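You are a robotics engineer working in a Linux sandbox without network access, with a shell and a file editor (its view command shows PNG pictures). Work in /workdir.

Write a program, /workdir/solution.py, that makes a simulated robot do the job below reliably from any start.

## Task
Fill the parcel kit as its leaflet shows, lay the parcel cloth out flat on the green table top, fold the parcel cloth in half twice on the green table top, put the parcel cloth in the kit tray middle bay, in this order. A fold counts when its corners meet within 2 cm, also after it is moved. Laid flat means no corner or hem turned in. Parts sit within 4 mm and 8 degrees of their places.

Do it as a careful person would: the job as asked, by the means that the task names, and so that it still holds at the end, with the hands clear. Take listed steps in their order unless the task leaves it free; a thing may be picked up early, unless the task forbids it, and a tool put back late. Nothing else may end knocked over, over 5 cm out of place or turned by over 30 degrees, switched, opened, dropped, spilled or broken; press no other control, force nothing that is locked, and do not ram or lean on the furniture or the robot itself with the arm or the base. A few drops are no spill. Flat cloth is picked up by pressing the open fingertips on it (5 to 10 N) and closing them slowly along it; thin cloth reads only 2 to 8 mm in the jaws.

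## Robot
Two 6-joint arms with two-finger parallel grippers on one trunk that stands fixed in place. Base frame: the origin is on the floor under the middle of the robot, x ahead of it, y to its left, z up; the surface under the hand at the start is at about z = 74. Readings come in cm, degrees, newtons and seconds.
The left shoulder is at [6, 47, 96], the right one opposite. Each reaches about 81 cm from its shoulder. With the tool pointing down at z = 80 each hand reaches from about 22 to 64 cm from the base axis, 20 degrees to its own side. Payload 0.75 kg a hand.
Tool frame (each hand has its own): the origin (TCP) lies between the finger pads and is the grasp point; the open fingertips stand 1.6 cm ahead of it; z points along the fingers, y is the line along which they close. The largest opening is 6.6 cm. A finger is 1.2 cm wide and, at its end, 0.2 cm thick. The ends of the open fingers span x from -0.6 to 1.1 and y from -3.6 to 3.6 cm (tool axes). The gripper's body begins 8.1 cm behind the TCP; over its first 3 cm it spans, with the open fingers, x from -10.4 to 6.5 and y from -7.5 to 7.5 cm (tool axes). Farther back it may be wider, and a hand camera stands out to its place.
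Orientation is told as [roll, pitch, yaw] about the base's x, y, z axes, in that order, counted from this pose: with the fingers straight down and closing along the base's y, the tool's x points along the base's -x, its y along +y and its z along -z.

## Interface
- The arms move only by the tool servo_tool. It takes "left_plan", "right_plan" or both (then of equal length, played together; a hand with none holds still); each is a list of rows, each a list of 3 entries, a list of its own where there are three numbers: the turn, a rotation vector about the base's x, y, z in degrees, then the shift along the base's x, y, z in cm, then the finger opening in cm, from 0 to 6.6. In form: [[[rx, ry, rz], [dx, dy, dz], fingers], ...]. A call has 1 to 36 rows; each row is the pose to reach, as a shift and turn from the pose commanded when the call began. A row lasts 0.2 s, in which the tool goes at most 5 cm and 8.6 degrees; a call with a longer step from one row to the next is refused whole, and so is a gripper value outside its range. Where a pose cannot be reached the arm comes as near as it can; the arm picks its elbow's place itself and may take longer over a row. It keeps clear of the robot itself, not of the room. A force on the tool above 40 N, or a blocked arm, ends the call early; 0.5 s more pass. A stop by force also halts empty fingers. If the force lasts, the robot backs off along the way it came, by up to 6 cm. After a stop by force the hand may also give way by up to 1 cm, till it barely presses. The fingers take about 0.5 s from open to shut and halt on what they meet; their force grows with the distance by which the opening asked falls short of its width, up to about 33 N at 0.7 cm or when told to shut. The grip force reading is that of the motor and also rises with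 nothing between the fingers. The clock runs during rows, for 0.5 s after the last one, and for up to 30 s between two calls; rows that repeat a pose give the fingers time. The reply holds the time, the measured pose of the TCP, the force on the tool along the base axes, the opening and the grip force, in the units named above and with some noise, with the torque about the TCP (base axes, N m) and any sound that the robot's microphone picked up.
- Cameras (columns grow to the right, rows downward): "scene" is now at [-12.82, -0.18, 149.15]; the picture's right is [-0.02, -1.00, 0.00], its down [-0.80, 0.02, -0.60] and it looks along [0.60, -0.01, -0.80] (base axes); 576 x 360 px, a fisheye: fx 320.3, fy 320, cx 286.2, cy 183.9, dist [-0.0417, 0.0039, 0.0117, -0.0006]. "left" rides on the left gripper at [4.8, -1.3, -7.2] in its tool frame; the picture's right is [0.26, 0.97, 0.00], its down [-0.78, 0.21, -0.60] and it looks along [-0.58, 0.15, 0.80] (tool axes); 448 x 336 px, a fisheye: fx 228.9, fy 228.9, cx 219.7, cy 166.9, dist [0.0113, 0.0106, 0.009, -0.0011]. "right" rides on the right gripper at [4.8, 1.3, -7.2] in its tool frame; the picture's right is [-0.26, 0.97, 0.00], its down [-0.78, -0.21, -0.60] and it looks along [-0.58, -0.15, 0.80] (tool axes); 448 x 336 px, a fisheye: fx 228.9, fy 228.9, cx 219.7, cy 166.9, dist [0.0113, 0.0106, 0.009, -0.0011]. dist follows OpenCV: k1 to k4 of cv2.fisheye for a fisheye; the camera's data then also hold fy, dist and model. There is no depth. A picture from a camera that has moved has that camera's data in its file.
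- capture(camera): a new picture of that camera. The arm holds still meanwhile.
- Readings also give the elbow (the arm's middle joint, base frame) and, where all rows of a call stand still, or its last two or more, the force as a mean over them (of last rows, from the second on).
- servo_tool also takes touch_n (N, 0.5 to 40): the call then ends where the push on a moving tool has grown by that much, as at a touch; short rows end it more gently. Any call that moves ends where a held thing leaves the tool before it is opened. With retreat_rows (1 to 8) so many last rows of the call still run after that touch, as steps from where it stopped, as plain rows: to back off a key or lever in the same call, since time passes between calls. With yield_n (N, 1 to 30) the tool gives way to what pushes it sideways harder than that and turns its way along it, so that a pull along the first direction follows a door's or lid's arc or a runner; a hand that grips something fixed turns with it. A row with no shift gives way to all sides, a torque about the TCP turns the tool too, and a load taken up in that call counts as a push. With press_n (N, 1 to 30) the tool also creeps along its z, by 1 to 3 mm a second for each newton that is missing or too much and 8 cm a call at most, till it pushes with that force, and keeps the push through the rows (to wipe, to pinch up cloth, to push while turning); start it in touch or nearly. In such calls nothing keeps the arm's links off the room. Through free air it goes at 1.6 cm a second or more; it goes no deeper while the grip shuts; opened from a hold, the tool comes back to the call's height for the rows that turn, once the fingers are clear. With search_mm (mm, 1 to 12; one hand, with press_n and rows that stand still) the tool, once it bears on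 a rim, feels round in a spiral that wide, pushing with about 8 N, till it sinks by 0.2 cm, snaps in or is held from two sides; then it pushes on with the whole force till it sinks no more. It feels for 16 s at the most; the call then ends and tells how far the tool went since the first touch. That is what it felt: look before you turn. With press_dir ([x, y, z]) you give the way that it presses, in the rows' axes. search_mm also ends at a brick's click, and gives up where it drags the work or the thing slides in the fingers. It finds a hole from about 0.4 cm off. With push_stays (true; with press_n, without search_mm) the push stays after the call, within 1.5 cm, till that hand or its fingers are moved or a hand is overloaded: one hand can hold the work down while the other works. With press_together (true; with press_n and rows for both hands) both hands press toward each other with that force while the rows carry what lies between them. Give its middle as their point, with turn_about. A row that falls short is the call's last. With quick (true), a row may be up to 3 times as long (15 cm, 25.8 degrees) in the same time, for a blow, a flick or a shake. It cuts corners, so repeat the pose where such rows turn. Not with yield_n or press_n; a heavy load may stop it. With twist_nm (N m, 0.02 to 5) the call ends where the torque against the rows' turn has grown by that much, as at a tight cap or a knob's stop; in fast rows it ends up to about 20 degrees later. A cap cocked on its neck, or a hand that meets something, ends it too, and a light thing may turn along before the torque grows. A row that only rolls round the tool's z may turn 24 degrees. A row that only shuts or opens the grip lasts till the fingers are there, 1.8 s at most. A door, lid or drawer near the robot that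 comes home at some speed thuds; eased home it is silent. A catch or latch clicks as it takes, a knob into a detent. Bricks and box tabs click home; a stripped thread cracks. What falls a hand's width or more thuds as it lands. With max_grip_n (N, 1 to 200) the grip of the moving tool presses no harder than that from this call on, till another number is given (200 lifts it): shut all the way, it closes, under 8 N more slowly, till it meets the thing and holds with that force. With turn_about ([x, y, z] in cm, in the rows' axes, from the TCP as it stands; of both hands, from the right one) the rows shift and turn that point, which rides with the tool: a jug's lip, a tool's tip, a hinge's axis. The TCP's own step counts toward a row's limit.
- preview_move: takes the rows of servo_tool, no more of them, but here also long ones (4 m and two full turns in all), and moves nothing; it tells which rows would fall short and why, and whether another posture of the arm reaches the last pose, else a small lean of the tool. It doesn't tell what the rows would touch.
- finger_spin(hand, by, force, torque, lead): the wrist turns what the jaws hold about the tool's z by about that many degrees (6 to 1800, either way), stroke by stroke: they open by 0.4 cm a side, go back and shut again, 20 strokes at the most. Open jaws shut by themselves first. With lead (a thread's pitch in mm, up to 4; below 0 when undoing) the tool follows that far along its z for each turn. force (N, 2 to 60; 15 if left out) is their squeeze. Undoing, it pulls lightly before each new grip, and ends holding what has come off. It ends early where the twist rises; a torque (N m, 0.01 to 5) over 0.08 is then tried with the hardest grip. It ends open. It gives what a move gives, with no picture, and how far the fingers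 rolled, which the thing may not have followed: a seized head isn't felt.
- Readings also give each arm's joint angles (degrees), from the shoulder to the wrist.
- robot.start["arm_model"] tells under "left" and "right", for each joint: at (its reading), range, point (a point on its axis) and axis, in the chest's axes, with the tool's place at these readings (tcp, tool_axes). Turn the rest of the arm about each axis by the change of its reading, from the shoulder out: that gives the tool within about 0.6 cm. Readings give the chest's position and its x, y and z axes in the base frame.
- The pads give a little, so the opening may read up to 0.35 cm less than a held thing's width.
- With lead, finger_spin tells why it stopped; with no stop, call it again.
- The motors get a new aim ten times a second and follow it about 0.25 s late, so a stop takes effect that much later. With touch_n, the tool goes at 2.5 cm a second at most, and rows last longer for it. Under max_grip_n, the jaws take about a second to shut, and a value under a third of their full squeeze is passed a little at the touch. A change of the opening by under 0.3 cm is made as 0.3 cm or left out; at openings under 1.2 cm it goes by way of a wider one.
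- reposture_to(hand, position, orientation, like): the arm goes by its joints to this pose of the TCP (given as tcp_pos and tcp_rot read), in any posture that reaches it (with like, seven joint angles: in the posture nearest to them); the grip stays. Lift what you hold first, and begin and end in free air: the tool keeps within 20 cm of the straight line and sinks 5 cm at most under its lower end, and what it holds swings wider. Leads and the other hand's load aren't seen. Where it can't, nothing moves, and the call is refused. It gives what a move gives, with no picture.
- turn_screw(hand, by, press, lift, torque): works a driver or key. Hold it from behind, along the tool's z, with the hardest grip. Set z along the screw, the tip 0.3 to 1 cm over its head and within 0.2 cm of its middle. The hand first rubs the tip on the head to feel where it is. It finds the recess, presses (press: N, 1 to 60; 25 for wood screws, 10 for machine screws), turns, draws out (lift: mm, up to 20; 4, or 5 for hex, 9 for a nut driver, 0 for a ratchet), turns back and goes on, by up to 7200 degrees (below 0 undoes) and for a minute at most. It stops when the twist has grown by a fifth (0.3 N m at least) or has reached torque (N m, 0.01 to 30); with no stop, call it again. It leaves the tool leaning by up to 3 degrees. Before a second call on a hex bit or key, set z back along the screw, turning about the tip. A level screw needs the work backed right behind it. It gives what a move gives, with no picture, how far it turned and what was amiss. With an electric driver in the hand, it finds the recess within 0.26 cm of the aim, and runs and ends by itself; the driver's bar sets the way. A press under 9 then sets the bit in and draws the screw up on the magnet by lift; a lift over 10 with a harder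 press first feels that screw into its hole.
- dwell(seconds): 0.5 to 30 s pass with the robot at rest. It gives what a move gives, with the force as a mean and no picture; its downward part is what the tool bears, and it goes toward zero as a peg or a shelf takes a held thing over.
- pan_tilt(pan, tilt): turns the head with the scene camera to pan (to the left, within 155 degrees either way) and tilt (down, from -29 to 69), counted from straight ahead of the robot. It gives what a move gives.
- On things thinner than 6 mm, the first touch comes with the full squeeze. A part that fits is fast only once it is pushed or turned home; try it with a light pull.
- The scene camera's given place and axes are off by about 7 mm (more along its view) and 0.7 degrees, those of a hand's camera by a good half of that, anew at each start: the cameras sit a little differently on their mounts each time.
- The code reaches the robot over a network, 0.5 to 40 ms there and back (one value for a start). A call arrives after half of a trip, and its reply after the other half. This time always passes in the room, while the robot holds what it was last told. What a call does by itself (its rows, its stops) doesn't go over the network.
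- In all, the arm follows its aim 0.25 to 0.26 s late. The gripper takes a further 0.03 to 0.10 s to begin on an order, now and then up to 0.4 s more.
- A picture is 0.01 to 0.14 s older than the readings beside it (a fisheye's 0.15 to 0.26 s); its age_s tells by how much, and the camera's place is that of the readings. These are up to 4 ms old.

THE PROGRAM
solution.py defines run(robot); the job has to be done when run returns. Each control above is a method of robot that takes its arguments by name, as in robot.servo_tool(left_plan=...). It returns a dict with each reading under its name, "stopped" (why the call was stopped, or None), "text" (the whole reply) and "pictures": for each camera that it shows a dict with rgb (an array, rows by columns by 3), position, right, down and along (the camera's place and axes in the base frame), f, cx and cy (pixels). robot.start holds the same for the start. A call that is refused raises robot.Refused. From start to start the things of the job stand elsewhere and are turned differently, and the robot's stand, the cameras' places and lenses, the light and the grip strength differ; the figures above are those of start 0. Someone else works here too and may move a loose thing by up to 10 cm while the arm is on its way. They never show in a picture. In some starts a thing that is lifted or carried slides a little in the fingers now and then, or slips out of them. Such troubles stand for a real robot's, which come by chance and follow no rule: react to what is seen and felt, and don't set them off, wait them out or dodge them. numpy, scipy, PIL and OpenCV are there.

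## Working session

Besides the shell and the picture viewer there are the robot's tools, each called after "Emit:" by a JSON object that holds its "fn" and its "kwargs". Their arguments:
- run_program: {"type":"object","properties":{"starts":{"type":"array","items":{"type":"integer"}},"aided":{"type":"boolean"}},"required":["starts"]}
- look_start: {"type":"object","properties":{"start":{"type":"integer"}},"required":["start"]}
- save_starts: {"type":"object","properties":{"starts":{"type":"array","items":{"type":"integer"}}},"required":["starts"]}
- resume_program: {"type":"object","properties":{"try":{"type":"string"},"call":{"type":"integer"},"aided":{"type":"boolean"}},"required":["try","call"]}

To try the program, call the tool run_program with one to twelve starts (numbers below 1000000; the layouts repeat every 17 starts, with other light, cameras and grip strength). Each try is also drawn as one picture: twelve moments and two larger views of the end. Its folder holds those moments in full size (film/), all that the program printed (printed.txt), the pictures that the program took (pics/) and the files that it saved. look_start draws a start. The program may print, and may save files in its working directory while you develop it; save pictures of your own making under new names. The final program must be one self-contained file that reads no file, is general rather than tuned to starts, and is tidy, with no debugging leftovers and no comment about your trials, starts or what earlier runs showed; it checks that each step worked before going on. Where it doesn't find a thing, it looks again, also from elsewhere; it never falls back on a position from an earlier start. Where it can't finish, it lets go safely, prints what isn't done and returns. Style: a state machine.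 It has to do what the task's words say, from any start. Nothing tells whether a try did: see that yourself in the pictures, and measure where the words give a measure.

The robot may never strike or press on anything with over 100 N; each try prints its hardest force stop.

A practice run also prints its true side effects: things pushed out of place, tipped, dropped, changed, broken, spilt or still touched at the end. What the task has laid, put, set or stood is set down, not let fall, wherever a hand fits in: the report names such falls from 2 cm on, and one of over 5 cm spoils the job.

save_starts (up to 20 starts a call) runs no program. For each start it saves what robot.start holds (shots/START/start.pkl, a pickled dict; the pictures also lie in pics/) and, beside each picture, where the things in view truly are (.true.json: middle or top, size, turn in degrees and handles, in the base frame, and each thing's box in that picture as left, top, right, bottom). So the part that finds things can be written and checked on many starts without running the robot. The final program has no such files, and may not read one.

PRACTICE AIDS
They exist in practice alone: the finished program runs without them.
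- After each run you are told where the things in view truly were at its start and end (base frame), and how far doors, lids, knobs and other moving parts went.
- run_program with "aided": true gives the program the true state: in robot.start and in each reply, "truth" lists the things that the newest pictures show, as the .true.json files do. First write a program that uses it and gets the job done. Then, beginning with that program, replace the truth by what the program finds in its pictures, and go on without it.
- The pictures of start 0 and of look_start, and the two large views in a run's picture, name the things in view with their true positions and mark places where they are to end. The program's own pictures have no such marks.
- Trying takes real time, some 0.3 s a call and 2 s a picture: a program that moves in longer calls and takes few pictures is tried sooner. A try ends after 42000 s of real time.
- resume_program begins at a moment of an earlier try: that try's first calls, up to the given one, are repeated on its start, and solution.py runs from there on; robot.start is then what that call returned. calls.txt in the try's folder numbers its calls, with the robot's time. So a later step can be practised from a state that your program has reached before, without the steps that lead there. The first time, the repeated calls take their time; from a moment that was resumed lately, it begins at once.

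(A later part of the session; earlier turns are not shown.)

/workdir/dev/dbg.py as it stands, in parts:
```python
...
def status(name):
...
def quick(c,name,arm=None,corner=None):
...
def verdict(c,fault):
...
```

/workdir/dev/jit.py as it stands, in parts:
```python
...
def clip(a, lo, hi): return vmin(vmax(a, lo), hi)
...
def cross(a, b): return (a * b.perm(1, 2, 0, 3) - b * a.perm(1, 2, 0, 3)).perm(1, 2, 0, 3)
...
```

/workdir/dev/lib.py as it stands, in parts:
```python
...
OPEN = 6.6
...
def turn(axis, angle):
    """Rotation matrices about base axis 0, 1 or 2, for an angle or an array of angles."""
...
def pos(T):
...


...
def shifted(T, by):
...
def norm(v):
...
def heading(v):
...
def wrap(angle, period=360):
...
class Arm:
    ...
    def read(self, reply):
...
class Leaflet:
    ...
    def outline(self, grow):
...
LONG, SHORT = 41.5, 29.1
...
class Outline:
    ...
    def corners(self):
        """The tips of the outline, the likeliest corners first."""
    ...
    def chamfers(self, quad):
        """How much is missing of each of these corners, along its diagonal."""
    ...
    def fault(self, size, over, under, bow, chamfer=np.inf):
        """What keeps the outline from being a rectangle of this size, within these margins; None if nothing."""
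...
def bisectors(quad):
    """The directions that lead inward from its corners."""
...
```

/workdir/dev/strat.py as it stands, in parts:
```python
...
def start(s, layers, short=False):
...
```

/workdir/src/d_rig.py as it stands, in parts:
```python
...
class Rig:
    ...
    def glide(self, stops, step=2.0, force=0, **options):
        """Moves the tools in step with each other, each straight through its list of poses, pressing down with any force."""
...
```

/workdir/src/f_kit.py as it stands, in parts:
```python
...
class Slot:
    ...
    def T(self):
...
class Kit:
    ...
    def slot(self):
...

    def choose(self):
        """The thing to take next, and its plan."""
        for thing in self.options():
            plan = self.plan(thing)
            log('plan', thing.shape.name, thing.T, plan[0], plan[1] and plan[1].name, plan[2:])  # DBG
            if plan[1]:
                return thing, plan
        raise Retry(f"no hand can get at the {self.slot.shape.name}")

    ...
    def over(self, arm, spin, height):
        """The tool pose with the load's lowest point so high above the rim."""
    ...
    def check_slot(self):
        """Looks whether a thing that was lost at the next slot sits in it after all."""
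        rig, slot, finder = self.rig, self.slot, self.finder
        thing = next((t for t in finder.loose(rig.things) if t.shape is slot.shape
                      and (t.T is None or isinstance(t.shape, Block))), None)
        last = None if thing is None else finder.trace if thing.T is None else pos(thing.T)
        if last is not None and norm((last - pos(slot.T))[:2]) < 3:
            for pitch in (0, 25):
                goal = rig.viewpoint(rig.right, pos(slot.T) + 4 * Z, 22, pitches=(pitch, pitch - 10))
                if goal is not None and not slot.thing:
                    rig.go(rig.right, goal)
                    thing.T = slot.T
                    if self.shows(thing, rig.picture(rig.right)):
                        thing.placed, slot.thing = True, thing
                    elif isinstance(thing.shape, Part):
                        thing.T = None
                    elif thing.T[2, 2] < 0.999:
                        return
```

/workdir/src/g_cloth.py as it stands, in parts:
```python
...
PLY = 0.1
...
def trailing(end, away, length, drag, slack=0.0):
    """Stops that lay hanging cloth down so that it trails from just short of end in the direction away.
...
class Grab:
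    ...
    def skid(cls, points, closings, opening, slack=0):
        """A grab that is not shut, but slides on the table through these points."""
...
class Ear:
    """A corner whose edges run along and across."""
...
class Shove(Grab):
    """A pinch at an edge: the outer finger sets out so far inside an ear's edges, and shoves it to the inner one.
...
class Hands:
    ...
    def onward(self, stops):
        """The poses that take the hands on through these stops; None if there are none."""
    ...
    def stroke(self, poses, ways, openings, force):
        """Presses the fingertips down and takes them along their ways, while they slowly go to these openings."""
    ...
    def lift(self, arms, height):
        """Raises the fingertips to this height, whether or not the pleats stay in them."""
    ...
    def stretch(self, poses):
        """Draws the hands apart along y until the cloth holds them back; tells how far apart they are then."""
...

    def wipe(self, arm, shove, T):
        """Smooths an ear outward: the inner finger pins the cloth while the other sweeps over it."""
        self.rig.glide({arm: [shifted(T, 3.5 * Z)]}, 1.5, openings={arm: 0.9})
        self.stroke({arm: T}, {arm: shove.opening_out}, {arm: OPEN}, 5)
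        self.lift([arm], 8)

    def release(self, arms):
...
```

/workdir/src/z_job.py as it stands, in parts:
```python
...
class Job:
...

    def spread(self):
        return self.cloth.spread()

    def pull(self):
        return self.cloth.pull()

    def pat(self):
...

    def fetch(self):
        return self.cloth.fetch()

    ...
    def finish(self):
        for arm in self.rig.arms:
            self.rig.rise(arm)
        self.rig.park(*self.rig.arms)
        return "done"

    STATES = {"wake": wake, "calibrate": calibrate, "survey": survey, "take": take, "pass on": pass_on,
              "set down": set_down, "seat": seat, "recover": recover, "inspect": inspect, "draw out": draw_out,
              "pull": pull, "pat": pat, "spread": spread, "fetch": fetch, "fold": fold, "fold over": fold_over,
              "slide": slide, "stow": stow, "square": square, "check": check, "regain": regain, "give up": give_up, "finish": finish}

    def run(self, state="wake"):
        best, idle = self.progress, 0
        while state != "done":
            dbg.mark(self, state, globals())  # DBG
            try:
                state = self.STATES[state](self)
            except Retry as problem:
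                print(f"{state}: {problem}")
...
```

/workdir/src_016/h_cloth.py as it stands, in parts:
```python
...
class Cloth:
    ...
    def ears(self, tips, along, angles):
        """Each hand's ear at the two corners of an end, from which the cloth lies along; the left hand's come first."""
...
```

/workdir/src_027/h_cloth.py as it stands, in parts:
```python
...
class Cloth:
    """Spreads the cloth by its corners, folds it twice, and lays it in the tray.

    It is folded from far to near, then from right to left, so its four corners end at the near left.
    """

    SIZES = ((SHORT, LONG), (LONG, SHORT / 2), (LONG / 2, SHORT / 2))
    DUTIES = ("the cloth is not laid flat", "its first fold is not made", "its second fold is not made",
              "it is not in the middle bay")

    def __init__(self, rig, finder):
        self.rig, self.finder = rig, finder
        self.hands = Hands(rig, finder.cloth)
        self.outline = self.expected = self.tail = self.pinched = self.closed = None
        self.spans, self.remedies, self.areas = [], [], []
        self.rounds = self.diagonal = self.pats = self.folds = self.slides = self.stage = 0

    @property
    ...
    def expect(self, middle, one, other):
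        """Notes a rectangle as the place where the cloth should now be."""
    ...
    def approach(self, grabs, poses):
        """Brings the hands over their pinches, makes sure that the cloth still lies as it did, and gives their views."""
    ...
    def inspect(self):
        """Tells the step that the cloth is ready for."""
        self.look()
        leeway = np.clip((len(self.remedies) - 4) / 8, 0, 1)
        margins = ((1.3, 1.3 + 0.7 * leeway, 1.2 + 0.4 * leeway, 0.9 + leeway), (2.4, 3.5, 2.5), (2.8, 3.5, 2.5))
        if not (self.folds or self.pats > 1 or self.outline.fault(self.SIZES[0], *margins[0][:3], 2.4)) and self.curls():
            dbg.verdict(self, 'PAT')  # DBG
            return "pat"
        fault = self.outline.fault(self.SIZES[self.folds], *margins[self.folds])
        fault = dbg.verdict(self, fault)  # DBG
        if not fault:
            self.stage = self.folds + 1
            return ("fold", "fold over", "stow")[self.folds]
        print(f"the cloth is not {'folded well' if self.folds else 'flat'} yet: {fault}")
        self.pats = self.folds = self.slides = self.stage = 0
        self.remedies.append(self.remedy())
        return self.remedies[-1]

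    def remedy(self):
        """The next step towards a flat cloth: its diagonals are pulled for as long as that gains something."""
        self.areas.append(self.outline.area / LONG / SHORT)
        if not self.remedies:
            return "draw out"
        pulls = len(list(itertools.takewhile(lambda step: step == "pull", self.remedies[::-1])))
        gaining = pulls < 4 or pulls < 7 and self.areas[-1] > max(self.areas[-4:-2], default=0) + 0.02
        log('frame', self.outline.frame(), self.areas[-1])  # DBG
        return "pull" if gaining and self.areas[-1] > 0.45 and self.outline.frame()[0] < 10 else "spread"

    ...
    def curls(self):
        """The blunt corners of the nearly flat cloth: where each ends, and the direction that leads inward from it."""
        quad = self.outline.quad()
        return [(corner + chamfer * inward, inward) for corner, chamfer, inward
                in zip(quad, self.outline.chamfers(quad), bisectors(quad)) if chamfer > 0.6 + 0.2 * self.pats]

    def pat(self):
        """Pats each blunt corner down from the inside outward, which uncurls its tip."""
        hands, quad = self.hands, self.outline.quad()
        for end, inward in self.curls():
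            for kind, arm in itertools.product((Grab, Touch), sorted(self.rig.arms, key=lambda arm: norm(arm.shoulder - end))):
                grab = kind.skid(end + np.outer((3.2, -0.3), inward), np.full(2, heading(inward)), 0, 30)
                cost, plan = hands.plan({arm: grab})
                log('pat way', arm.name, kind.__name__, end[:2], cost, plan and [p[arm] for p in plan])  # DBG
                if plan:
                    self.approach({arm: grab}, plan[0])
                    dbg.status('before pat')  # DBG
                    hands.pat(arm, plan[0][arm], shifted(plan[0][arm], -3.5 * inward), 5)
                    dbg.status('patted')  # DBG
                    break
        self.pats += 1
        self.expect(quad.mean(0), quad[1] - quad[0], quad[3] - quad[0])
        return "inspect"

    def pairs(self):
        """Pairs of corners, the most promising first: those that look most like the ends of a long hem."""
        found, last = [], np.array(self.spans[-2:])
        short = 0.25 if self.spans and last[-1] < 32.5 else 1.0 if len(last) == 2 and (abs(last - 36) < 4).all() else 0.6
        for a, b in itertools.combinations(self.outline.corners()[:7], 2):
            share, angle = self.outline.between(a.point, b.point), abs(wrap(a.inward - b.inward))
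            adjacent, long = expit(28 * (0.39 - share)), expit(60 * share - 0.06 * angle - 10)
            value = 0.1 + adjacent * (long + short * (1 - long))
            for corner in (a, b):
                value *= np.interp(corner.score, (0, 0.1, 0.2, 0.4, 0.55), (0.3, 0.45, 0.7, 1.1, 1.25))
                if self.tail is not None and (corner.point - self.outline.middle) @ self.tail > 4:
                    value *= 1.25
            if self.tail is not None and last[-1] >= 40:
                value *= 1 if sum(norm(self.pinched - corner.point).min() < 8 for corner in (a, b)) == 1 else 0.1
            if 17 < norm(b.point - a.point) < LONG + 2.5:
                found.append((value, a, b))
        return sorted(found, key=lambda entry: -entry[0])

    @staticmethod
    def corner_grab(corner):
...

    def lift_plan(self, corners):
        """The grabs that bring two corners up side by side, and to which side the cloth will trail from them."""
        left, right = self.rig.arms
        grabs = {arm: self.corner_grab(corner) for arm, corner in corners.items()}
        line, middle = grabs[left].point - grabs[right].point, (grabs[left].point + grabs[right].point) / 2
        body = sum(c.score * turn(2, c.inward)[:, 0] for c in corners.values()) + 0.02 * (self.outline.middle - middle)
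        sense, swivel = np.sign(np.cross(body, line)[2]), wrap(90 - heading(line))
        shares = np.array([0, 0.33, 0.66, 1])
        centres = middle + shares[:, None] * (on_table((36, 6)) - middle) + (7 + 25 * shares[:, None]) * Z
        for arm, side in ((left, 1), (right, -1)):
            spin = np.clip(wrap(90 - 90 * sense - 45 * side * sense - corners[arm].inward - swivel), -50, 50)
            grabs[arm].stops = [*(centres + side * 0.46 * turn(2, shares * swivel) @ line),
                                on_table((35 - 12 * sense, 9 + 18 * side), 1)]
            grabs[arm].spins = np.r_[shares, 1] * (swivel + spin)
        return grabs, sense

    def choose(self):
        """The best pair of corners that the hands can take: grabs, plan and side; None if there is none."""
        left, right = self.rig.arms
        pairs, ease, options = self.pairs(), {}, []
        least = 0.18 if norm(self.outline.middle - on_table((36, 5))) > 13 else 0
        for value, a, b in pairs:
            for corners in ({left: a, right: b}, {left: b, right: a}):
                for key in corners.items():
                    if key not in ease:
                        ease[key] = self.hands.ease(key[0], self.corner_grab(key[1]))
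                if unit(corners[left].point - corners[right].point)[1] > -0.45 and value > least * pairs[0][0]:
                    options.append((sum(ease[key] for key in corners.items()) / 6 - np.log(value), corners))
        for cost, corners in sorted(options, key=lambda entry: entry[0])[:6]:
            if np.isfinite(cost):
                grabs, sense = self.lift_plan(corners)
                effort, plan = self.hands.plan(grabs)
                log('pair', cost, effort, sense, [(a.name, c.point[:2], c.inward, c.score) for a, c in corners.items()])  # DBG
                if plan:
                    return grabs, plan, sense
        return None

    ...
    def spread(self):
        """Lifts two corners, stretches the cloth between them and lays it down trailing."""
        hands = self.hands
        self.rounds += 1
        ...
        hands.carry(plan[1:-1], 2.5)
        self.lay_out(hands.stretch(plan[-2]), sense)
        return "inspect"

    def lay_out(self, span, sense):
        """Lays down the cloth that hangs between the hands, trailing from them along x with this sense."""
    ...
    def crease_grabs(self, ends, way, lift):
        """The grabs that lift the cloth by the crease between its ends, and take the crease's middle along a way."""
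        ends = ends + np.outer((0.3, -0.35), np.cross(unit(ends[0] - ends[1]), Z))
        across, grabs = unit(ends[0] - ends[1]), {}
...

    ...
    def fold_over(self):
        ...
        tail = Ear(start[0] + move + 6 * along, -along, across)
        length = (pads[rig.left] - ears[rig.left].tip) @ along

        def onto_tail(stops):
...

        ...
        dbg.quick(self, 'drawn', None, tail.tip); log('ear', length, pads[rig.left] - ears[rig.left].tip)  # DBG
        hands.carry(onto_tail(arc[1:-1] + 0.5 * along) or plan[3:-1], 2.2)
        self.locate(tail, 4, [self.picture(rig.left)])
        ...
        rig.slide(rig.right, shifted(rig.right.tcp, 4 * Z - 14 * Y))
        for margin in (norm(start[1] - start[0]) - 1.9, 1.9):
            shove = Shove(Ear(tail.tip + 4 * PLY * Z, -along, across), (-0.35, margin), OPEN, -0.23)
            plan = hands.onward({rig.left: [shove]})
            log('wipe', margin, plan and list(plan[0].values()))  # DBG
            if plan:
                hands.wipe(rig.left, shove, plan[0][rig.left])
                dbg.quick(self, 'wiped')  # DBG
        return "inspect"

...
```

```bash
cd /workdir && python3 - <<'EOF'
import re
def sub(path, old, new, n=1):
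    s = open(path).read()
    assert s.count(old) >= 1, (path, old)
    assert n != 1 or s.count(old) == 1, (path, old, s.count(old))
    open(path, 'w').write(s.replace(old, new))
H, G, K, Zj = 'src/h_cloth.py', 'src/g_cloth.py', 'src/f_kit.py', 'src/z_job.py'
sub(K, '''        last = None if thing is None else finder.trace if thing.T is None else pos(thing.T)
        if last is not None and norm((last - pos(slot.T))[:2]) < 3:
''', '''        places = [] if thing is None else finder.traces if thing.T is None else [thing.T[:2, 3]]
        if places and norm(places[0] - slot.T[:2, 3]) < 3:
''')
sub(H, '''        self.spans, self.remedies, self.areas = [], [], []
        self.rounds = self.diagonal = self.pats = self.folds = self.slides = self.stage = 0
''', '''        self.spans, self.remedies, self.areas, self.cures = [], [], [], []
        self.rounds = self.diagonal = self.folds = self.slides = self.stage = 0
        self.face = 1
''')
sub(H, '''        leeway = np.clip((len(self.remedies) - 4) / 8, 0, 1)
        margins = ((1.3, 1.3 + 0.7 * leeway, 1.2 + 0.4 * leeway, 0.9 + leeway), (2.4, 3.5, 2.5), (2.8, 3.5, 2.5))
        if not (self.folds or self.pats > 1 or self.outline.fault(self.SIZES[0], *margins[0][:3], 2.4)) and self.curls():
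            dbg.verdict(self, 'PAT')  # DBG
            return "pat"
''', '''        leeway, late = np.clip((len(self.remedies) - np.array((4, 12))) / 8, 0, 1)
        margins = ((1.3, 1.3 + 0.7 * leeway, 1.2 + 0.4 * leeway, self.BLUNT + 0.6 * late), (2.4, 3.5, 2.5), (2.8, 3.5, 2.5))
''')
sub(H, '''        self.pats = self.folds = self.slides = self.stage = 0
        self.remedies.append''', '''        self.folds = self.slides = self.stage = 0
        self.remedies.append''')
sub(H, '''    SIZES = ((SHORT, LONG), (LONG, SHORT / 2), (LONG / 2, SHORT / 2))
''', '''    SIZES = ((SHORT, LONG), (LONG, SHORT / 2), (LONG / 2, SHORT / 2))
    BLUNT = 0.9
''')
sub(H, '''        """The next step towards a flat cloth: its diagonals are pulled for as long as that gains something."""
''', '''        """The next step towards a flat cloth: its diagonals are pulled for as long as that gains something.

        A corner that stays turned in is patted out, or else brought to the top side and wiped out.
        """
''')
sub(H, '''        gaining = pulls < 4 or''', '''        if self.outline.fault(self.SIZES[0], 2, 3, 2.7) or not self.curls():
            self.cures = []
        elif not self.cures and pulls >= 3 + self.face:
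            self.cures = ["pat" if self.face > 0 else "wipe", "turn over", "wipe", "wipe"]
        if self.cures:
            return self.cures.pop(0)
        gaining = pulls < 4 or''')
sub(H, '''        """The blunt corners of the nearly flat cloth: where each ends, and the direction that leads inward from it."""
        quad = self.outline.quad()
        return [(corner + chamfer * inward, inward) for corner, chamfer, inward
                in zip(quad, self.outline.chamfers(quad), bisectors(quad)) if chamfer > 0.6 + 0.2 * self.pats]

    def pat(self):
        """Pats each blunt corner down from the inside outward, which uncurls its tip."""
        hands, quad = self.hands, self.outline.quad()
        for end, inward in self.curls():
            for kind, arm in itertools.product((Grab, Touch), sorted(self.rig.arms, key=lambda arm: norm(arm.shoulder - end))):
                grab = kind.skid(end + np.outer((3.2, -0.3), inward), np.full(2, heading(inward)), 0, 30)
                cost, plan = hands.plan({arm: grab})
                log('pat way', arm.name, kind.__name__, end[:2], cost, plan and [p[arm] for p in plan])  # DBG
''', '''        """The blunt corners of the nearly flat cloth: where each tip belongs, the way inward, and how much is missing."""
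        quad = self.outline.quad()
        return [curl for curl in zip(quad, bisectors(quad), self.outline.chamfers(quad)) if curl[2] > self.BLUNT]

    def nearest(self, point):
        return sorted(self.rig.arms, key=lambda arm: norm(arm.shoulder - point))

    def pat(self):
        """Pats each blunt corner down from the inside outward, which uncurls its tip."""
        hands, quad = self.hands, self.outline.quad()
        for tip, inward, missing in self.curls():
            for kind, arm in itertools.product((Grab, Touch), self.nearest(tip)):
                grab = kind.skid(tip + np.outer((missing + 3.2, missing - 0.3), inward), np.full(2, heading(inward)), 0, 30)
                cost, plan = hands.plan({arm: grab})
                log('pat way', arm.name, kind.__name__, tip[:2], missing, cost, plan and [p[arm] for p in plan])  # DBG
''')
sub(H, '''        self.pats += 1
        self.expect(quad.mean(0), quad[1] - quad[0], quad[3] - quad[0])
        return "inspect"
''', '''        self.expect(quad.mean(0), quad[1] - quad[0], quad[3] - quad[0])
        return "inspect"

    def wipe(self):
        """Wipes each blunt corner outward along its diagonal, which rolls out a dog-ear."""
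        hands, quad = self.hands, self.outline.quad()
        for tip, inward, missing in self.curls():
            for off, arm in itertools.product((0, 20, -20, 40, -40), self.nearest(tip)):
                along, pin = turn(2, off) @ inward, 2 * missing + 1.2
                shoves = [Shove(Ear(tip + depth * inward + PLY * Z, along, np.cross(along, Z)), (-OPEN, 0), OPEN, -0.12)
                          for depth in [pin] + [6.0] * int(pin > 6)]
                cost, plan = hands.plan({arm: shoves[0]})
                log('wipe way', arm.name, off, tip[:2], missing, cost, plan and plan[0][arm])  # DBG
                if plan:
                    self.approach({arm: shoves[0]}, plan[0])
                    dbg.quick(self, 'before wipe', arm)  # DBG
                    hands.wipe(arm, shoves, plan[0][arm])
                    dbg.quick(self, 'ear wiped', arm)  # DBG
                    break
        self.expect(quad.mean(0), quad[1] - quad[0], quad[3] - quad[0])
        return "inspect"
''')
sub(G, '''    def wipe(self, arm, shove, T):
        """Smooths an ear outward: the inner finger pins the cloth while the other sweeps over it."""
        self.rig.glide({arm: [shifted(T, 3.5 * Z)]}, 1.5, openings={arm: 0.9})
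        self.stroke({arm: T}, {arm: shove.opening_out}, {arm: OPEN}, 5)
        self.lift([arm], 8)
''', '''    def wipe(self, arm, shoves):
        """Smooths ears outward where the hand reaches them: the inner finger pins the cloth while the other sweeps over it."""
        for shove in shoves:
            plan = self.onward({arm: [shove]})
            log('wipe', shove.point[:2], plan and plan[0][arm])  # DBG
            if plan:
                self.rig.glide({arm: [shifted(plan[0][arm], 3.5 * Z)]}, 1.5, openings={arm: 0.9})
                self.stroke(plan[0], {arm: shove.opening_out}, {arm: OPEN}, 5)
                self.lift([arm], 8)
                dbg.status('wiped')  # DBG
''')
sub(H, '''                    hands.wipe(arm, shoves, plan[0][arm])
''', '''                    hands.wipe(arm, shoves)
''')
sub(H, '''        for margin in (norm(start[1] - start[0]) - 1.9, 1.9):
            shove = Shove(Ear(tail.tip + 4 * PLY * Z, -along, across), (-0.35, margin), OPEN, -0.23)
            plan = hands.onward({rig.left: [shove]})
            log('wipe', margin, plan and list(plan[0].values()))  # DBG
            if plan:
                hands.wipe(rig.left, shove, plan[0][rig.left])
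                dbg.quick(self, 'wiped')  # DBG
''', '''        hands.wipe(rig.left, [Shove(Ear(tail.tip + 4 * PLY * Z, -along, across), (-0.35, margin), OPEN, -0.23)
                              for margin in (norm(start[1] - start[0]) - 1.9, 1.9)])
        dbg.quick(self, 'wiped')  # DBG
''')
# turning over
sub(H, '''    def lift_plan(self, corners):
        """The grabs that bring two corners up side by side, and to which side the cloth will trail from them."""
''', '''    def lift_plan(self, corners, face):
        """The grabs that bring two corners up side by side, and to which side the cloth will trail from them.

        With face -1 that is the other side, so the cloth turns over and the corners come to lie on it as dog-ears.
        """
''')
sub(H, '''        sense, swivel = np.sign(np.cross(body, line)[2]), wrap(90 - heading(line))
''', '''        sense, swivel = face * np.sign(np.cross(body, line)[2]), wrap(90 - heading(line))
''')
sub(H, '''            spin = np.clip(wrap(90 - 90 * sense - 45 * side * sense - corners[arm].inward - swivel), -50, 50)
''', '''            spin = wrap(90 - 90 * sense * face - 45 * side * sense - corners[arm].inward - swivel)
            spin = np.clip(spin, *np.array((-1, 1)) * (50 if face > 0 else 100))
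''')
sub(H, '''    def choose(self):''', '''    def choose(self, face):''')
sub(H, '''self.lift_plan(corners)''', '''self.lift_plan(corners, face)''')
sub(H, '''    def spread(self):
        """Lifts two corners, stretches the cloth between them and lays it down trailing."""
        hands = self.hands
        self.rounds += 1
        choice = self.choose()
''', '''    def spread(self, face=1):
        """Lifts two corners, stretches the cloth between them and lays it down trailing; with face -1, turned over."""
        hands = self.hands
        self.rounds += 1
        choice = self.choose(face)
''')
sub(H, '''        self.lay_out(hands.stretch(plan[-2]), sense)
''', '''        self.lay_out(hands.stretch(plan[-2]), sense)
        self.face *= face
''')
sub(H, '''np.outer((0.3, -0.35), np.cross''', '''self.face * np.outer((0.3, -0.35), np.cross''')
sub(H, '''        length = (pads[rig.left] - ears[rig.left].tip) @ along
''', '''        length = np.clip((pads[rig.left] - ears[rig.left].tip) @ along, 3.2, 3.9)
''')
sub(H, '''arc[1:-1] + 0.5 * along''', '''arc[1:-1] + 0.1 * along''')
sub(Zj, '''    def fetch(self):
''', '''    def turn_over(self):
        return self.cloth.spread(-1)

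    def wipe(self):
        return self.cloth.wipe()

    def fetch(self):
''')
sub(Zj, '''              "pull": pull, "pat": pat, "spread": spread, "fetch": fetch, "fold": fold, "fold over": fold_over,
              "slide": slide, "stow": stow, "square": square, "check": check, "regain": regain, "give up": give_up, "finish": finish}
''', '''              "pull": pull, "pat": pat, "turn over": turn_over, "wipe": wipe, "spread": spread, "fetch": fetch,
              "fold": fold, "fold over": fold_over, "slide": slide, "stow": stow, "square": square, "check": check,
              "regain": regain, "give up": give_up, "finish": finish}
''')
EOF
cat dev/t59.py; cat dev/t22.py | head -120
```

```text
# the cloth states on the kinematic stand-in with a drawn cloth
exec(open('/workdir/dev/t22.py').read().split('for s in eval')[0])
pw=lambda a:(a[1],a[2],a[3],a[5],a[6] and [tilts(p) for p in a[6]])
for s in eval(sys.argv[1]):
    job=fake.make(G,s); R=job.rig.robot; c=job.cloth; print('==',s,'front',job.finder.front,'board %.1f wall %.1f leaflet end'%(c.board,c.wall),apply(job.finder.leaflet.T,[[0,-21,0]])[0,:2],'place',c.place[:2],flush=True)
    c.hands.stretch=lambda p:36.8
    if 'heap' in sys.argv:
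        t=next(t for t in R.truth if t['name']=='parcel cloth'); P=np.array(t['corners']+t['own_corners'])[:,:2]; R.poly=cv2.convexHull(np.float32(P))[:,0]
        step(job,'inspect'); print(step(job,'draw out'),got('draw way',lambda a:round(a[3],1))); w=[a for a in L if a[0]=='draw way'][-1]; L.clear()
        a,b=on_table(np.array(w[2])); R.poly=np.array([a+(-2.5,2.5,0),b+(-1.5,-2,0),b+(27,2,0),b+(24,16,0),a+(19,-6,0),a+(11,0,0),a+(3,4,0)])
        print(' ',step(job,'inspect'),step(job,'pull'),got('pull way',pw)); L.clear()
        F=rect(c.place,SHORT*X,LONG*Y); R.poly=F+[(0,0,0),(1,2,0),(0,0,0),(3,-4,0)]
        print(' ',step(job,'inspect'),step(job,'pull'),got('pull way',pw)); L.clear()
    F=rect(c.place,SHORT*X,LONG*Y); c.remedies=['draw out','pull','pull']
    G['dbg'].V['wipes']=1
    if 'untuck' in sys.argv:
        for k in range(4):
            d=1.1; c.pats=0; R.poly=np.array([*F[:k],F[k]+1.41*d*unit(F[k-1]-F[k]),F[k]+1.41*d*unit(F[k-3]-F[k]),*F[k+1:]]); c.remedies=['draw out','pull','pull']; c.expect(c.place,X*SHORT,Y*LONG)
            print('  ',step(job,'inspect')[:15],step(job,'pat'),got('pat way',lambda a:(a[1],a[2],a[4])),end=''); L.clear()
        print()
    if 'fold' in sys.argv:
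        R.poly=F; c.expect(c.place,X*SHORT,Y*LONG)
        print(' ',step(job,'inspect'),step(job,'fold'),got('fold way',lambda a:(a[2],a[3])),end=' '); t=[a[2] for a in L if a[0]=='fold way'][-1]; L.clear()
        R.poly=rect(on_table(t)+(SHORT/4-.4)*X,15*X,42.3*Y); step(job,'inspect')
        print(step(job,'fold over'),got('fold over way',lambda a:(a[2],a[3],tilts(a[4]))),got('wipe',lambda a:(a[1],tilts(a[2])))); L.clear()
        if c.folds!=2: continue
        R.poly=rect(on_table(c.expected.mean(0)),15.6*np.cross(Z,c.closed),21*c.closed); step(job,'inspect')
        print('   ',step(job,'stow')[:12],step(job,'slide'),got('slide way',lambda a:(a[1],a[4],a[6])),got('dragged',lambda a:round(a[1][0][2])),end=' '); L.clear()
        if not c.slides: print(); continue
        R.poly=rect(on_table(c.expected.mean(0)),15.6*np.cross(Z,c.closed),21*c.closed); step(job,'inspect')
        print(step(job,'stow'),got('packet',lambda a:a[1:]),got('stow way',lambda a:(a[2],tilts(a[3]))),step(job,'square'),got('bay wipe',lambda a:a[1] and tilts(a[1])),got('jog',lambda a:a[1] and tilts(a[1])),step(job,'check')[:12]); L.clear()
# the cloth states on the kinematic stand-in with a drawn cloth
import sys,time,os; sys.path.insert(0,'/workdir/dev')
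import fake,dbg
G={'__name__':'x'}; exec(compile(open('/workdir/solution.py').read(),'/workdir/solution.py','exec'),G); globals().update({k:v for k,v in G.items() if k[0]!='_'})
dbg.ECHO[0]=False; dbg.QUIET[0]=True; L=[]
G['log']=lambda *a: L.append(a)
def tilts(Ts): return [round(float(np.degrees(np.arccos(-T[2,2])))) for T in Ts or []]
def rect(m,a,b): return np.array([m+s*a/2+t*b/2 for s,t in ((1,1),(1,-1),(-1,-1),(-1,1))])
def step(job,st):
    t0,r0=time.process_time(),job.rig.robot.t
    try: n=job.STATES[st](job)
    except Retry as e: n='RETRY '+str(e)
    return '%s>%s %.0fcpu %.0fs'%(st,n,time.process_time()-t0,job.rig.robot.t-r0)
def got(k,f): 
    r=[f(a) for a in L if a[0]==k]; return dbg.fmt(r)
for s in eval(sys.argv[1]):
    job=fake.make(G,s); R=job.rig.robot; c=job.cloth; print('==',s,'front',job.finder.front,'board %.1f wall %.1f'%(c.board,c.wall),flush=True)
    c.hands.stretch=lambda p:[37,25,41.5,18][s%4] if 'spans' in sys.argv else 36.8
    c.left_behind=lambda *a: False
    f=job.finder.front; least=f+(1.3 if f<20 else 2.5); near=np.clip(c.board-SHORT-4.4,least,max(23,least))
    if 'heap' in sys.argv:
        t=next(t for t in R.truth if t['name']=='parcel cloth'); P=np.array(t['corners']+t['own_corners'])[:,:2]; R.poly=cv2.convexHull(np.float32(P))[:,0]
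        step(job,'inspect'); print(step(job,'spread'),got('lay',lambda a:(a[1:8],tilts(a[8])))); L.clear()
    Rz=turn(2,float(s%5-2)*1.5); R.poly=rect(on_table((near+SHORT/2,9.3)),Rz@X*SHORT,Rz@Y*LONG); c.expect(R.poly.mean(0),X*SHORT,Y*LONG); c.tail=X; c.pinched=R.poly; c.spans=[36]
    if 'again' in sys.argv:
        c.pinched=R.poly[2:]; step(job,'inspect'); print(step(job,'spread'),got('lay',lambda a:(a[1:8],tilts(a[8])))); L.clear()
    if 'smooth' in sys.argv:
        print(step(job,'inspect'),step(job,'smooth'),got('smooth',lambda a:(a[1][0],a[2][0],np.round(a[3],1)))); L.clear()
    if 'fold' in sys.argv:
        c.smoothed=True; step(job,'inspect'); print(' ',step(job,'fold'),got('fold way',lambda a:(a[2],a[3])),end=' '); t=[a[2] for a in L if a[0]=='fold way'][-1]; L.clear()
        R.poly=rect(on_table(t)+(SHORT/4-.8)*X,15*X,42.3*Y); step(job,'inspect'); print(step(job,'fold over'),got('fold over way',lambda a:(a[2],a[3],tilts(a[4]))),end=' '); L.clear()
        if c.folds!=2: continue
        R.poly=rect(on_table(c.expected.mean(0)),15.6*X,21*Y)
        for kind in G.get('KINDS',[0]) if 'kinds' in sys.argv else [0]:
            if kind: G['variant'](kind)
            step(job,'inspect'); print(step(job,'stow'),got('stow way',lambda a:a[2]),got('stow',lambda a:tilts(a[4])),step(job,'check')[:12]); L.clear(); c.expect(R.poly.mean(0),16*X,21*Y)
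```

```bash
cd /workdir && cat dev/dbg.py; cat dev/t61.py
```

```text
import numpy as np, pickle, cv2, time, os
from PIL import Image
np.set_printoptions(suppress=True,linewidth=220,precision=2)
QUIET=[False]; ECHO=[False]; STATE={'t':0,'n':0}
def fmt(a):
    if isinstance(a,np.ndarray) and a.shape==(4,4):
        return 'P(%.2f %.2f %.2f|x %.1f|z %.3f %.3f %.3f)'%(*a[:3,3],np.degrees(np.arctan2(a[1,0],a[0,0])),*a[:3,2])
    if isinstance(a,(float,np.floating)): return '%.2f'%a
    if isinstance(a,(list,tuple)): return '('+' '.join(fmt(x) for x in a)+')'
    return str(a)
def log(*a):
    s='[%d %.0f] '%(STATE['n'],STATE['t'])+' '.join(fmt(x) for x in a)
    if ECHO[0]: print(s)
    elif not QUIET[0]:
        with open('log.txt','a') as f: f.write(s+'\n')
def keep(name,obj):
    if ECHO[0] or QUIET[0]: return
    os.makedirs('keep',exist_ok=True)
    pickle.dump(obj,open('keep/%s.pkl'%name,'wb'))
def overlay(view,items=(),z=1):
    im=view.rgb.copy(); im[view.hidden>0]=im[view.hidden>0]//2+np.uint8([0,0,50])
    im=cv2.resize(im,None,fx=z,fy=z,interpolation=cv2.INTER_CUBIC)
    for k,it in enumerate(items):
        P=it[0].edges(it[1],view.eye)[0] if isinstance(it,tuple) else np.reshape(it,(-1,3))
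        for u in (view.pixel(P)+.5)*z-.5: cv2.circle(im,(int(round(u[0])),int(round(u[1]))),1 if isinstance(it,tuple) else 2,[(0,255,255),(255,255,0),(255,0,255)][k%3],-1)
    return im
def snap(name,view,items=()):
    if ECHO[0] or QUIET[0]: return
    os.makedirs('dbg',exist_ok=True)
    im=view if isinstance(view,np.ndarray) else overlay(view,items,2)
    Image.fromarray(im).save('dbg/%04d_%s.jpg'%(STATE['n'],name.replace(' ','_')),quality=90)
def truth(thing):
    """the true entry nearest to a thing's supposed middle, as text"""
    try:
        T=thing.T;m=thing.middle if hasattr(thing.shape,'length') else T[:3,3]-T[:3,2]*thing.shape.half[2]
        t=min((t for t in STATE['truth'] if t['name']==thing.shape.name),key=lambda t:np.linalg.norm(t['centre']-m))
        return 'mine-true %s true %s yaw %s tilt %s'%((m-t['centre']).round(2),t['centre'],t.get('yaw'),t.get('tilt'))
    except Exception as e: return ''
def _shared(G): return {k:v for k,v in G.items() if k in ('TRAY','BLACK','PINK','REEL','BOTTLE','CANDLE','WAX','SEAL','LEAFLET')}
def checkpoint(job,state,G):
    if ECHO[0] or QUIET[0]: return
    ids={id(v):k for k,v in _shared(G).items()};ids[id(job.rig.robot)]='robot'
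    class P(pickle.Pickler):
        def persistent_id(s,o):
            if isinstance(o,type) and G.get(o.__name__) is o: return 'class '+o.__name__
            return ids.get(id(o))
        def reducer_override(s,o):
            if type(o).__name__=='View': return (object.__new__,(type(o),),dict(o.__dict__,maps=None))
            return NotImplemented
    os.makedirs('keep',exist_ok=True)
    P(open('keep/ck%04d.pkl'%STATE['n'],'wb'),2).dump((job,state,dict(STATE)))
def restore(path,robot,G):
    class U(pickle.Unpickler):
        def persistent_load(s,k): return robot if k=='robot' else G[k[6:]] if k.startswith('class ') else G[k]
    job,state,st=U(open(path,'rb')).load();STATE.update(st)
    import glob; fs=glob.glob(os.path.dirname(path)+'/view*.pkl')
    if fs: BIAS[0]=pickle.load(open(sorted(fs)[-1],'rb'))['bias']
    return job,state
def resumed(robot,G):
    """(job,state) if this run is a resume; dev/resume.json maps 'time' of the moment to a checkpoint"""
    import glob,json
    if robot.start.get('time',0)<1: return None
    best=None
    for d in open('/workdir/dev/resume.txt').read().split():
        for l in open(f'/workdir/runs/{d}/log.txt'):
            if ' CHECKPOINT ' in l:
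                w=l.split();k=w.index('CHECKPOINT');miss=abs(float(w[k+2])-robot.start['left_tcp_pos'][0])+abs(float(w[k+3])-robot.start['right_tcp_pos'][1])+abs(float(w[k+4])-robot.start['time'])/20
                if best is None or miss<=best[0]: best=(miss,f'/workdir/runs/{d}/keep/ck%04d.pkl'%int(w[k+1]))
    job,state=restore(best[1],robot,G);log('resumed',best)
    return job,state
def mark(job,state,G):
    log('STATE',state,'CHECKPOINT',STATE['n'],job.rig.left.fk(job.rig.left.q)[0,3],job.rig.right.fk(job.rig.right.q)[1,3],float(STATE['t']))
    checkpoint(job,state,G)
# ---- cloth
V={}; BIAS=[np.eye(4)]
def tc():
    return next((t for t in STATE.get('truth') or [] if t['name']=='parcel cloth'),None)
def own():
    t=tc(); return None if not t or 'own_corners' not in t else np.array(t['own_corners'])@BIAS[0][:3,:3].T+BIAS[0][:3,3]
def view(c,v,name='v'):
    if ECHO[0] or QUIET[0]: return
    name+='-'+(v.arm.name if v.arm else 'scene'); snap(name,v.rgb)
    if V.get('keep'): keep('view%04d_%s'%(STATE['n'],name),dict(rgb=v.rgb,lens=v.lens,frame=v.frame,hidden=v.hidden,reference=v.reference,arm=v.arm and v.arm.name,truth=STATE.get('truth') or [],tcps=[b.tcp for b in c.rig.arms],bias=BIAS[0],tray=c.rig.things[0].T,leaflet=c.rig.things[3].T))
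def status(name):
    C=own()
    if C is not None:
        D=np.linalg.norm(C[:,None]-C,axis=-1)
        log('TRUE',name,C.round(2).tolist(),'open',tc()['lies_open'],'top',tc()['top_z'],'d01 %.1f d32 %.1f d03 %.1f d12 %.1f max %.1f'%(D[0,1],D[3,2],D[0,3],D[1,2],D.max()))
def shots(c,name):
    if not V.get('shots'): return
    for a in [a for a in c.rig.arms if a.tcp[0,3]>18 and abs(a.tcp[1,3])<56][:2]+[None]*(name!='pinched'): view(c,c.rig.picture(a),name)
    status(name); log('widths',[a.width for a in c.rig.arms],[a.tcp[:3,3] for a in c.rig.arms])
def crease(c,across):
    C=own()
    if C is None: return ''
    out=[]
    for a,b in (c.rig.arms,c.rig.arms[::-1]):
        p,q=[x.tcp[:3,:3]@(.25,0,1.6)+x.tcp[:3,3] for x in (a,b)]; d=(C-p)@across; near=np.linalg.norm(C-p,axis=1)<np.linalg.norm(C-q,axis=1)
        out.append(d[near].round(2).tolist())
    return 'true offsets %s'%out
def outline(c,vs):
    status('look')
    if ECHO[0] or QUIET[0]: return
    o=c.outline; m=o.middle; H=27; st=H/195; g=np.arange(H,-H,-st)[:390]; P=np.stack(np.meshgrid(g+m[0],g+m[1],[74.15],indexing='ij'),-1)[:,:,0]; acc=0;w=0
    for v in vs:
        k=v.sees(P)*(1/np.linalg.norm(P-v.eye,axis=-1))**8; u=v.pixel(P).astype(np.float32); acc=acc+k[...,None]*cv2.remap(v.rgb,u[...,0],u[...,1],cv2.INTER_LINEAR); w=w+k
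    im=np.ascontiguousarray(np.uint8(acc/(w[...,None]+1e-40))); U=lambda p:(int(round((m[1]+H-p[1])/st)),int(round((m[0]+H-p[0])/st)))
    for p,s in zip(o.rim,o.sure): cv2.circle(im,U(p),0,(0,0,255) if s else (255,0,255))
    for k,p in enumerate(own() if own() is not None else []): cv2.circle(im,U(p),2,(255,0,0),-1); cv2.putText(im,str(k),U(p-(2,0,0)),0,.4,(255,0,0),1)
    for k in o.corners()[:6]:
        a=np.radians(k.inward); cv2.line(im,U(k.point),U(k.point+2.3*np.array([np.cos(a),np.sin(a),0])),(0,255,255),1); cv2.putText(im,'%d'%(100*k.score),U(k.point+(1,0,0)),0,.45,(255,255,0),1)
    cv2.putText(im,'%.0f %.0f'%tuple(m[:2]),(300,385),0,.45,(255,255,255),1); snap('top',im)
def behind(corner,folds,share):
    """the true verdict, where there is one"""
    C=own()
    if C is None or not V.get('true behind'): return share
    near=C[np.argsort(np.linalg.norm(C[:,:2]-corner[:2],axis=1))[:2*folds]]
    low=near[:,2].min()<75.6; log('true behind',low,near[:,2]); return float(low)
def quick(c,name,arm=None,corner=None):
    "perhaps one hand picture, and the true tips"
    if not V.get('quick'): return
    if arm: view(c,c.rig.picture(arm),name)
    C=own(); nm=np.linalg.norm
    if C is None: return
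    D=nm(C[:,None]-C,axis=-1); H=nm(C[:,None,:2]-C[:,:2],axis=-1); P=np.array([.25,0,1.6])
    near=[(a.name[0],k,t.round(1).tolist()) for a in c.rig.arms for k in range(4) for t in [a.tcp[:3,:3].T@(C[k]-a.tcp[:3,3])-P] if nm(t)<8 and a.width<3]
    log('XP',name,'spread %.1f (3d %.1f)'%(H.max(),D.max()),'rel',(C-np.r_[C[:,:2].mean(0),74]).round(1).tolist(),'mean',C.mean(0)[:2],*(['corner',corner[:2]] if corner is not None else []),*(['tool',near,[a.width for a in c.rig.arms]] if near else []))
    return H.max()
def scene(c,name):
    if V.get('quick'): view(c,c.rig.picture(),name); quick(c,name)
def trace(rig,name):
    C=own() if V.get('trace') and name=='servo_tool' and not (ECHO[0] or QUIET[0]) else None
    if C is not None:
        import json
        with open('trace.txt','a') as f: f.write(json.dumps([STATE['n'],C.round(2).tolist(),[(a.tcp[:3,:3]@(.25,0,1.6)+a.tcp[:3,3]).round(2).tolist()+[a.width] for a in rig.arms],tc()['lies_open']])+'\n')
RR=np.array([(-14.6,20.6),(14.6,20.6),(14.6,-20.6),(-14.6,-20.6)])
def errors(C):
    "how far each true corner lies inward of the best rectangle: (across, along)"
    best=None; C=C[:,:2]; norm=lambda a:np.linalg.norm(a,axis=-1)
    for M in (RR,RR*(1,-1)):
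        for drop in (None,0,1,2,3):
            k=[i for i in range(4) if i!=drop]; a=M[k]-M[k].mean(0); b=C[k]-C[k].mean(0)
            t=np.arctan2((a[:,0]*b[:,1]-a[:,1]*b[:,0]).sum(),(a*b).sum()); Q=np.array([[np.cos(t),-np.sin(t)],[np.sin(t),np.cos(t)]])
            d=((M-M[k].mean(0))@Q.T+C[k].mean(0)-C)@Q*np.sign(M); s=np.minimum(norm(d),1.2).sum()
            if best is None or s<best[0]: best=(s,d)
    return best[1]
def verdict(c,fault):
    C=own()
    if C is None or ECHO[0] or QUIET[0]: return fault
    if c.folds:
        log('XP verdict',c.folds,fault); quick(c,'looked')
        return None if V.get('go on') else fault
    e=errors(C); worst=np.linalg.norm(e,axis=1).max()
    log('XP verdict',0,fault,'| worst %.1f'%worst,e.round(1).tolist(),'z',(C[:,2]-74).round(1).tolist(),'open',tc()['lies_open'],c.remedies)
    if not fault and worst>V.get('worst',1.5) and V.get('veto',0)>0: V['veto']-=1; return 'VETO'
    return fault
# tow stages: absolute x, z of the tips
import sys,numpy as np,json
from t60 import rows
for s in sys.argv[2].split():
    R=rows(sys.argv[1],s); k=max(i for i,r in enumerate(R) if r[0]=='s-before'); T={json.loads(l)[0]:json.loads(l) for l in open(f'/workdir/runs/{sys.argv[1]}_start{s}/trace.txt')}
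    print('==',s,[r[2] for r in R[k:] if r[0]=='lift'])
    for name,n,C in R[k:]:
        if name in('lift','stowed'): continue
        t=T[max(m for m in T if m<=n)][2][1]
        print('  %-9s hand %5.1f %4.1f |'%(name,t[0],t[2]-74),'x',' '.join('%5.1f'%C[i,0] for i in (1,0,3,2)),'| z',' '.join('%4.1f'%C[i,2] for i in (1,0,3,2)),'| reach',' '.join('%4.1f'%np.hypot(C[i,0]-t[0],C[i,2]+74-t[2]) for i in (1,0,3,2)))
```

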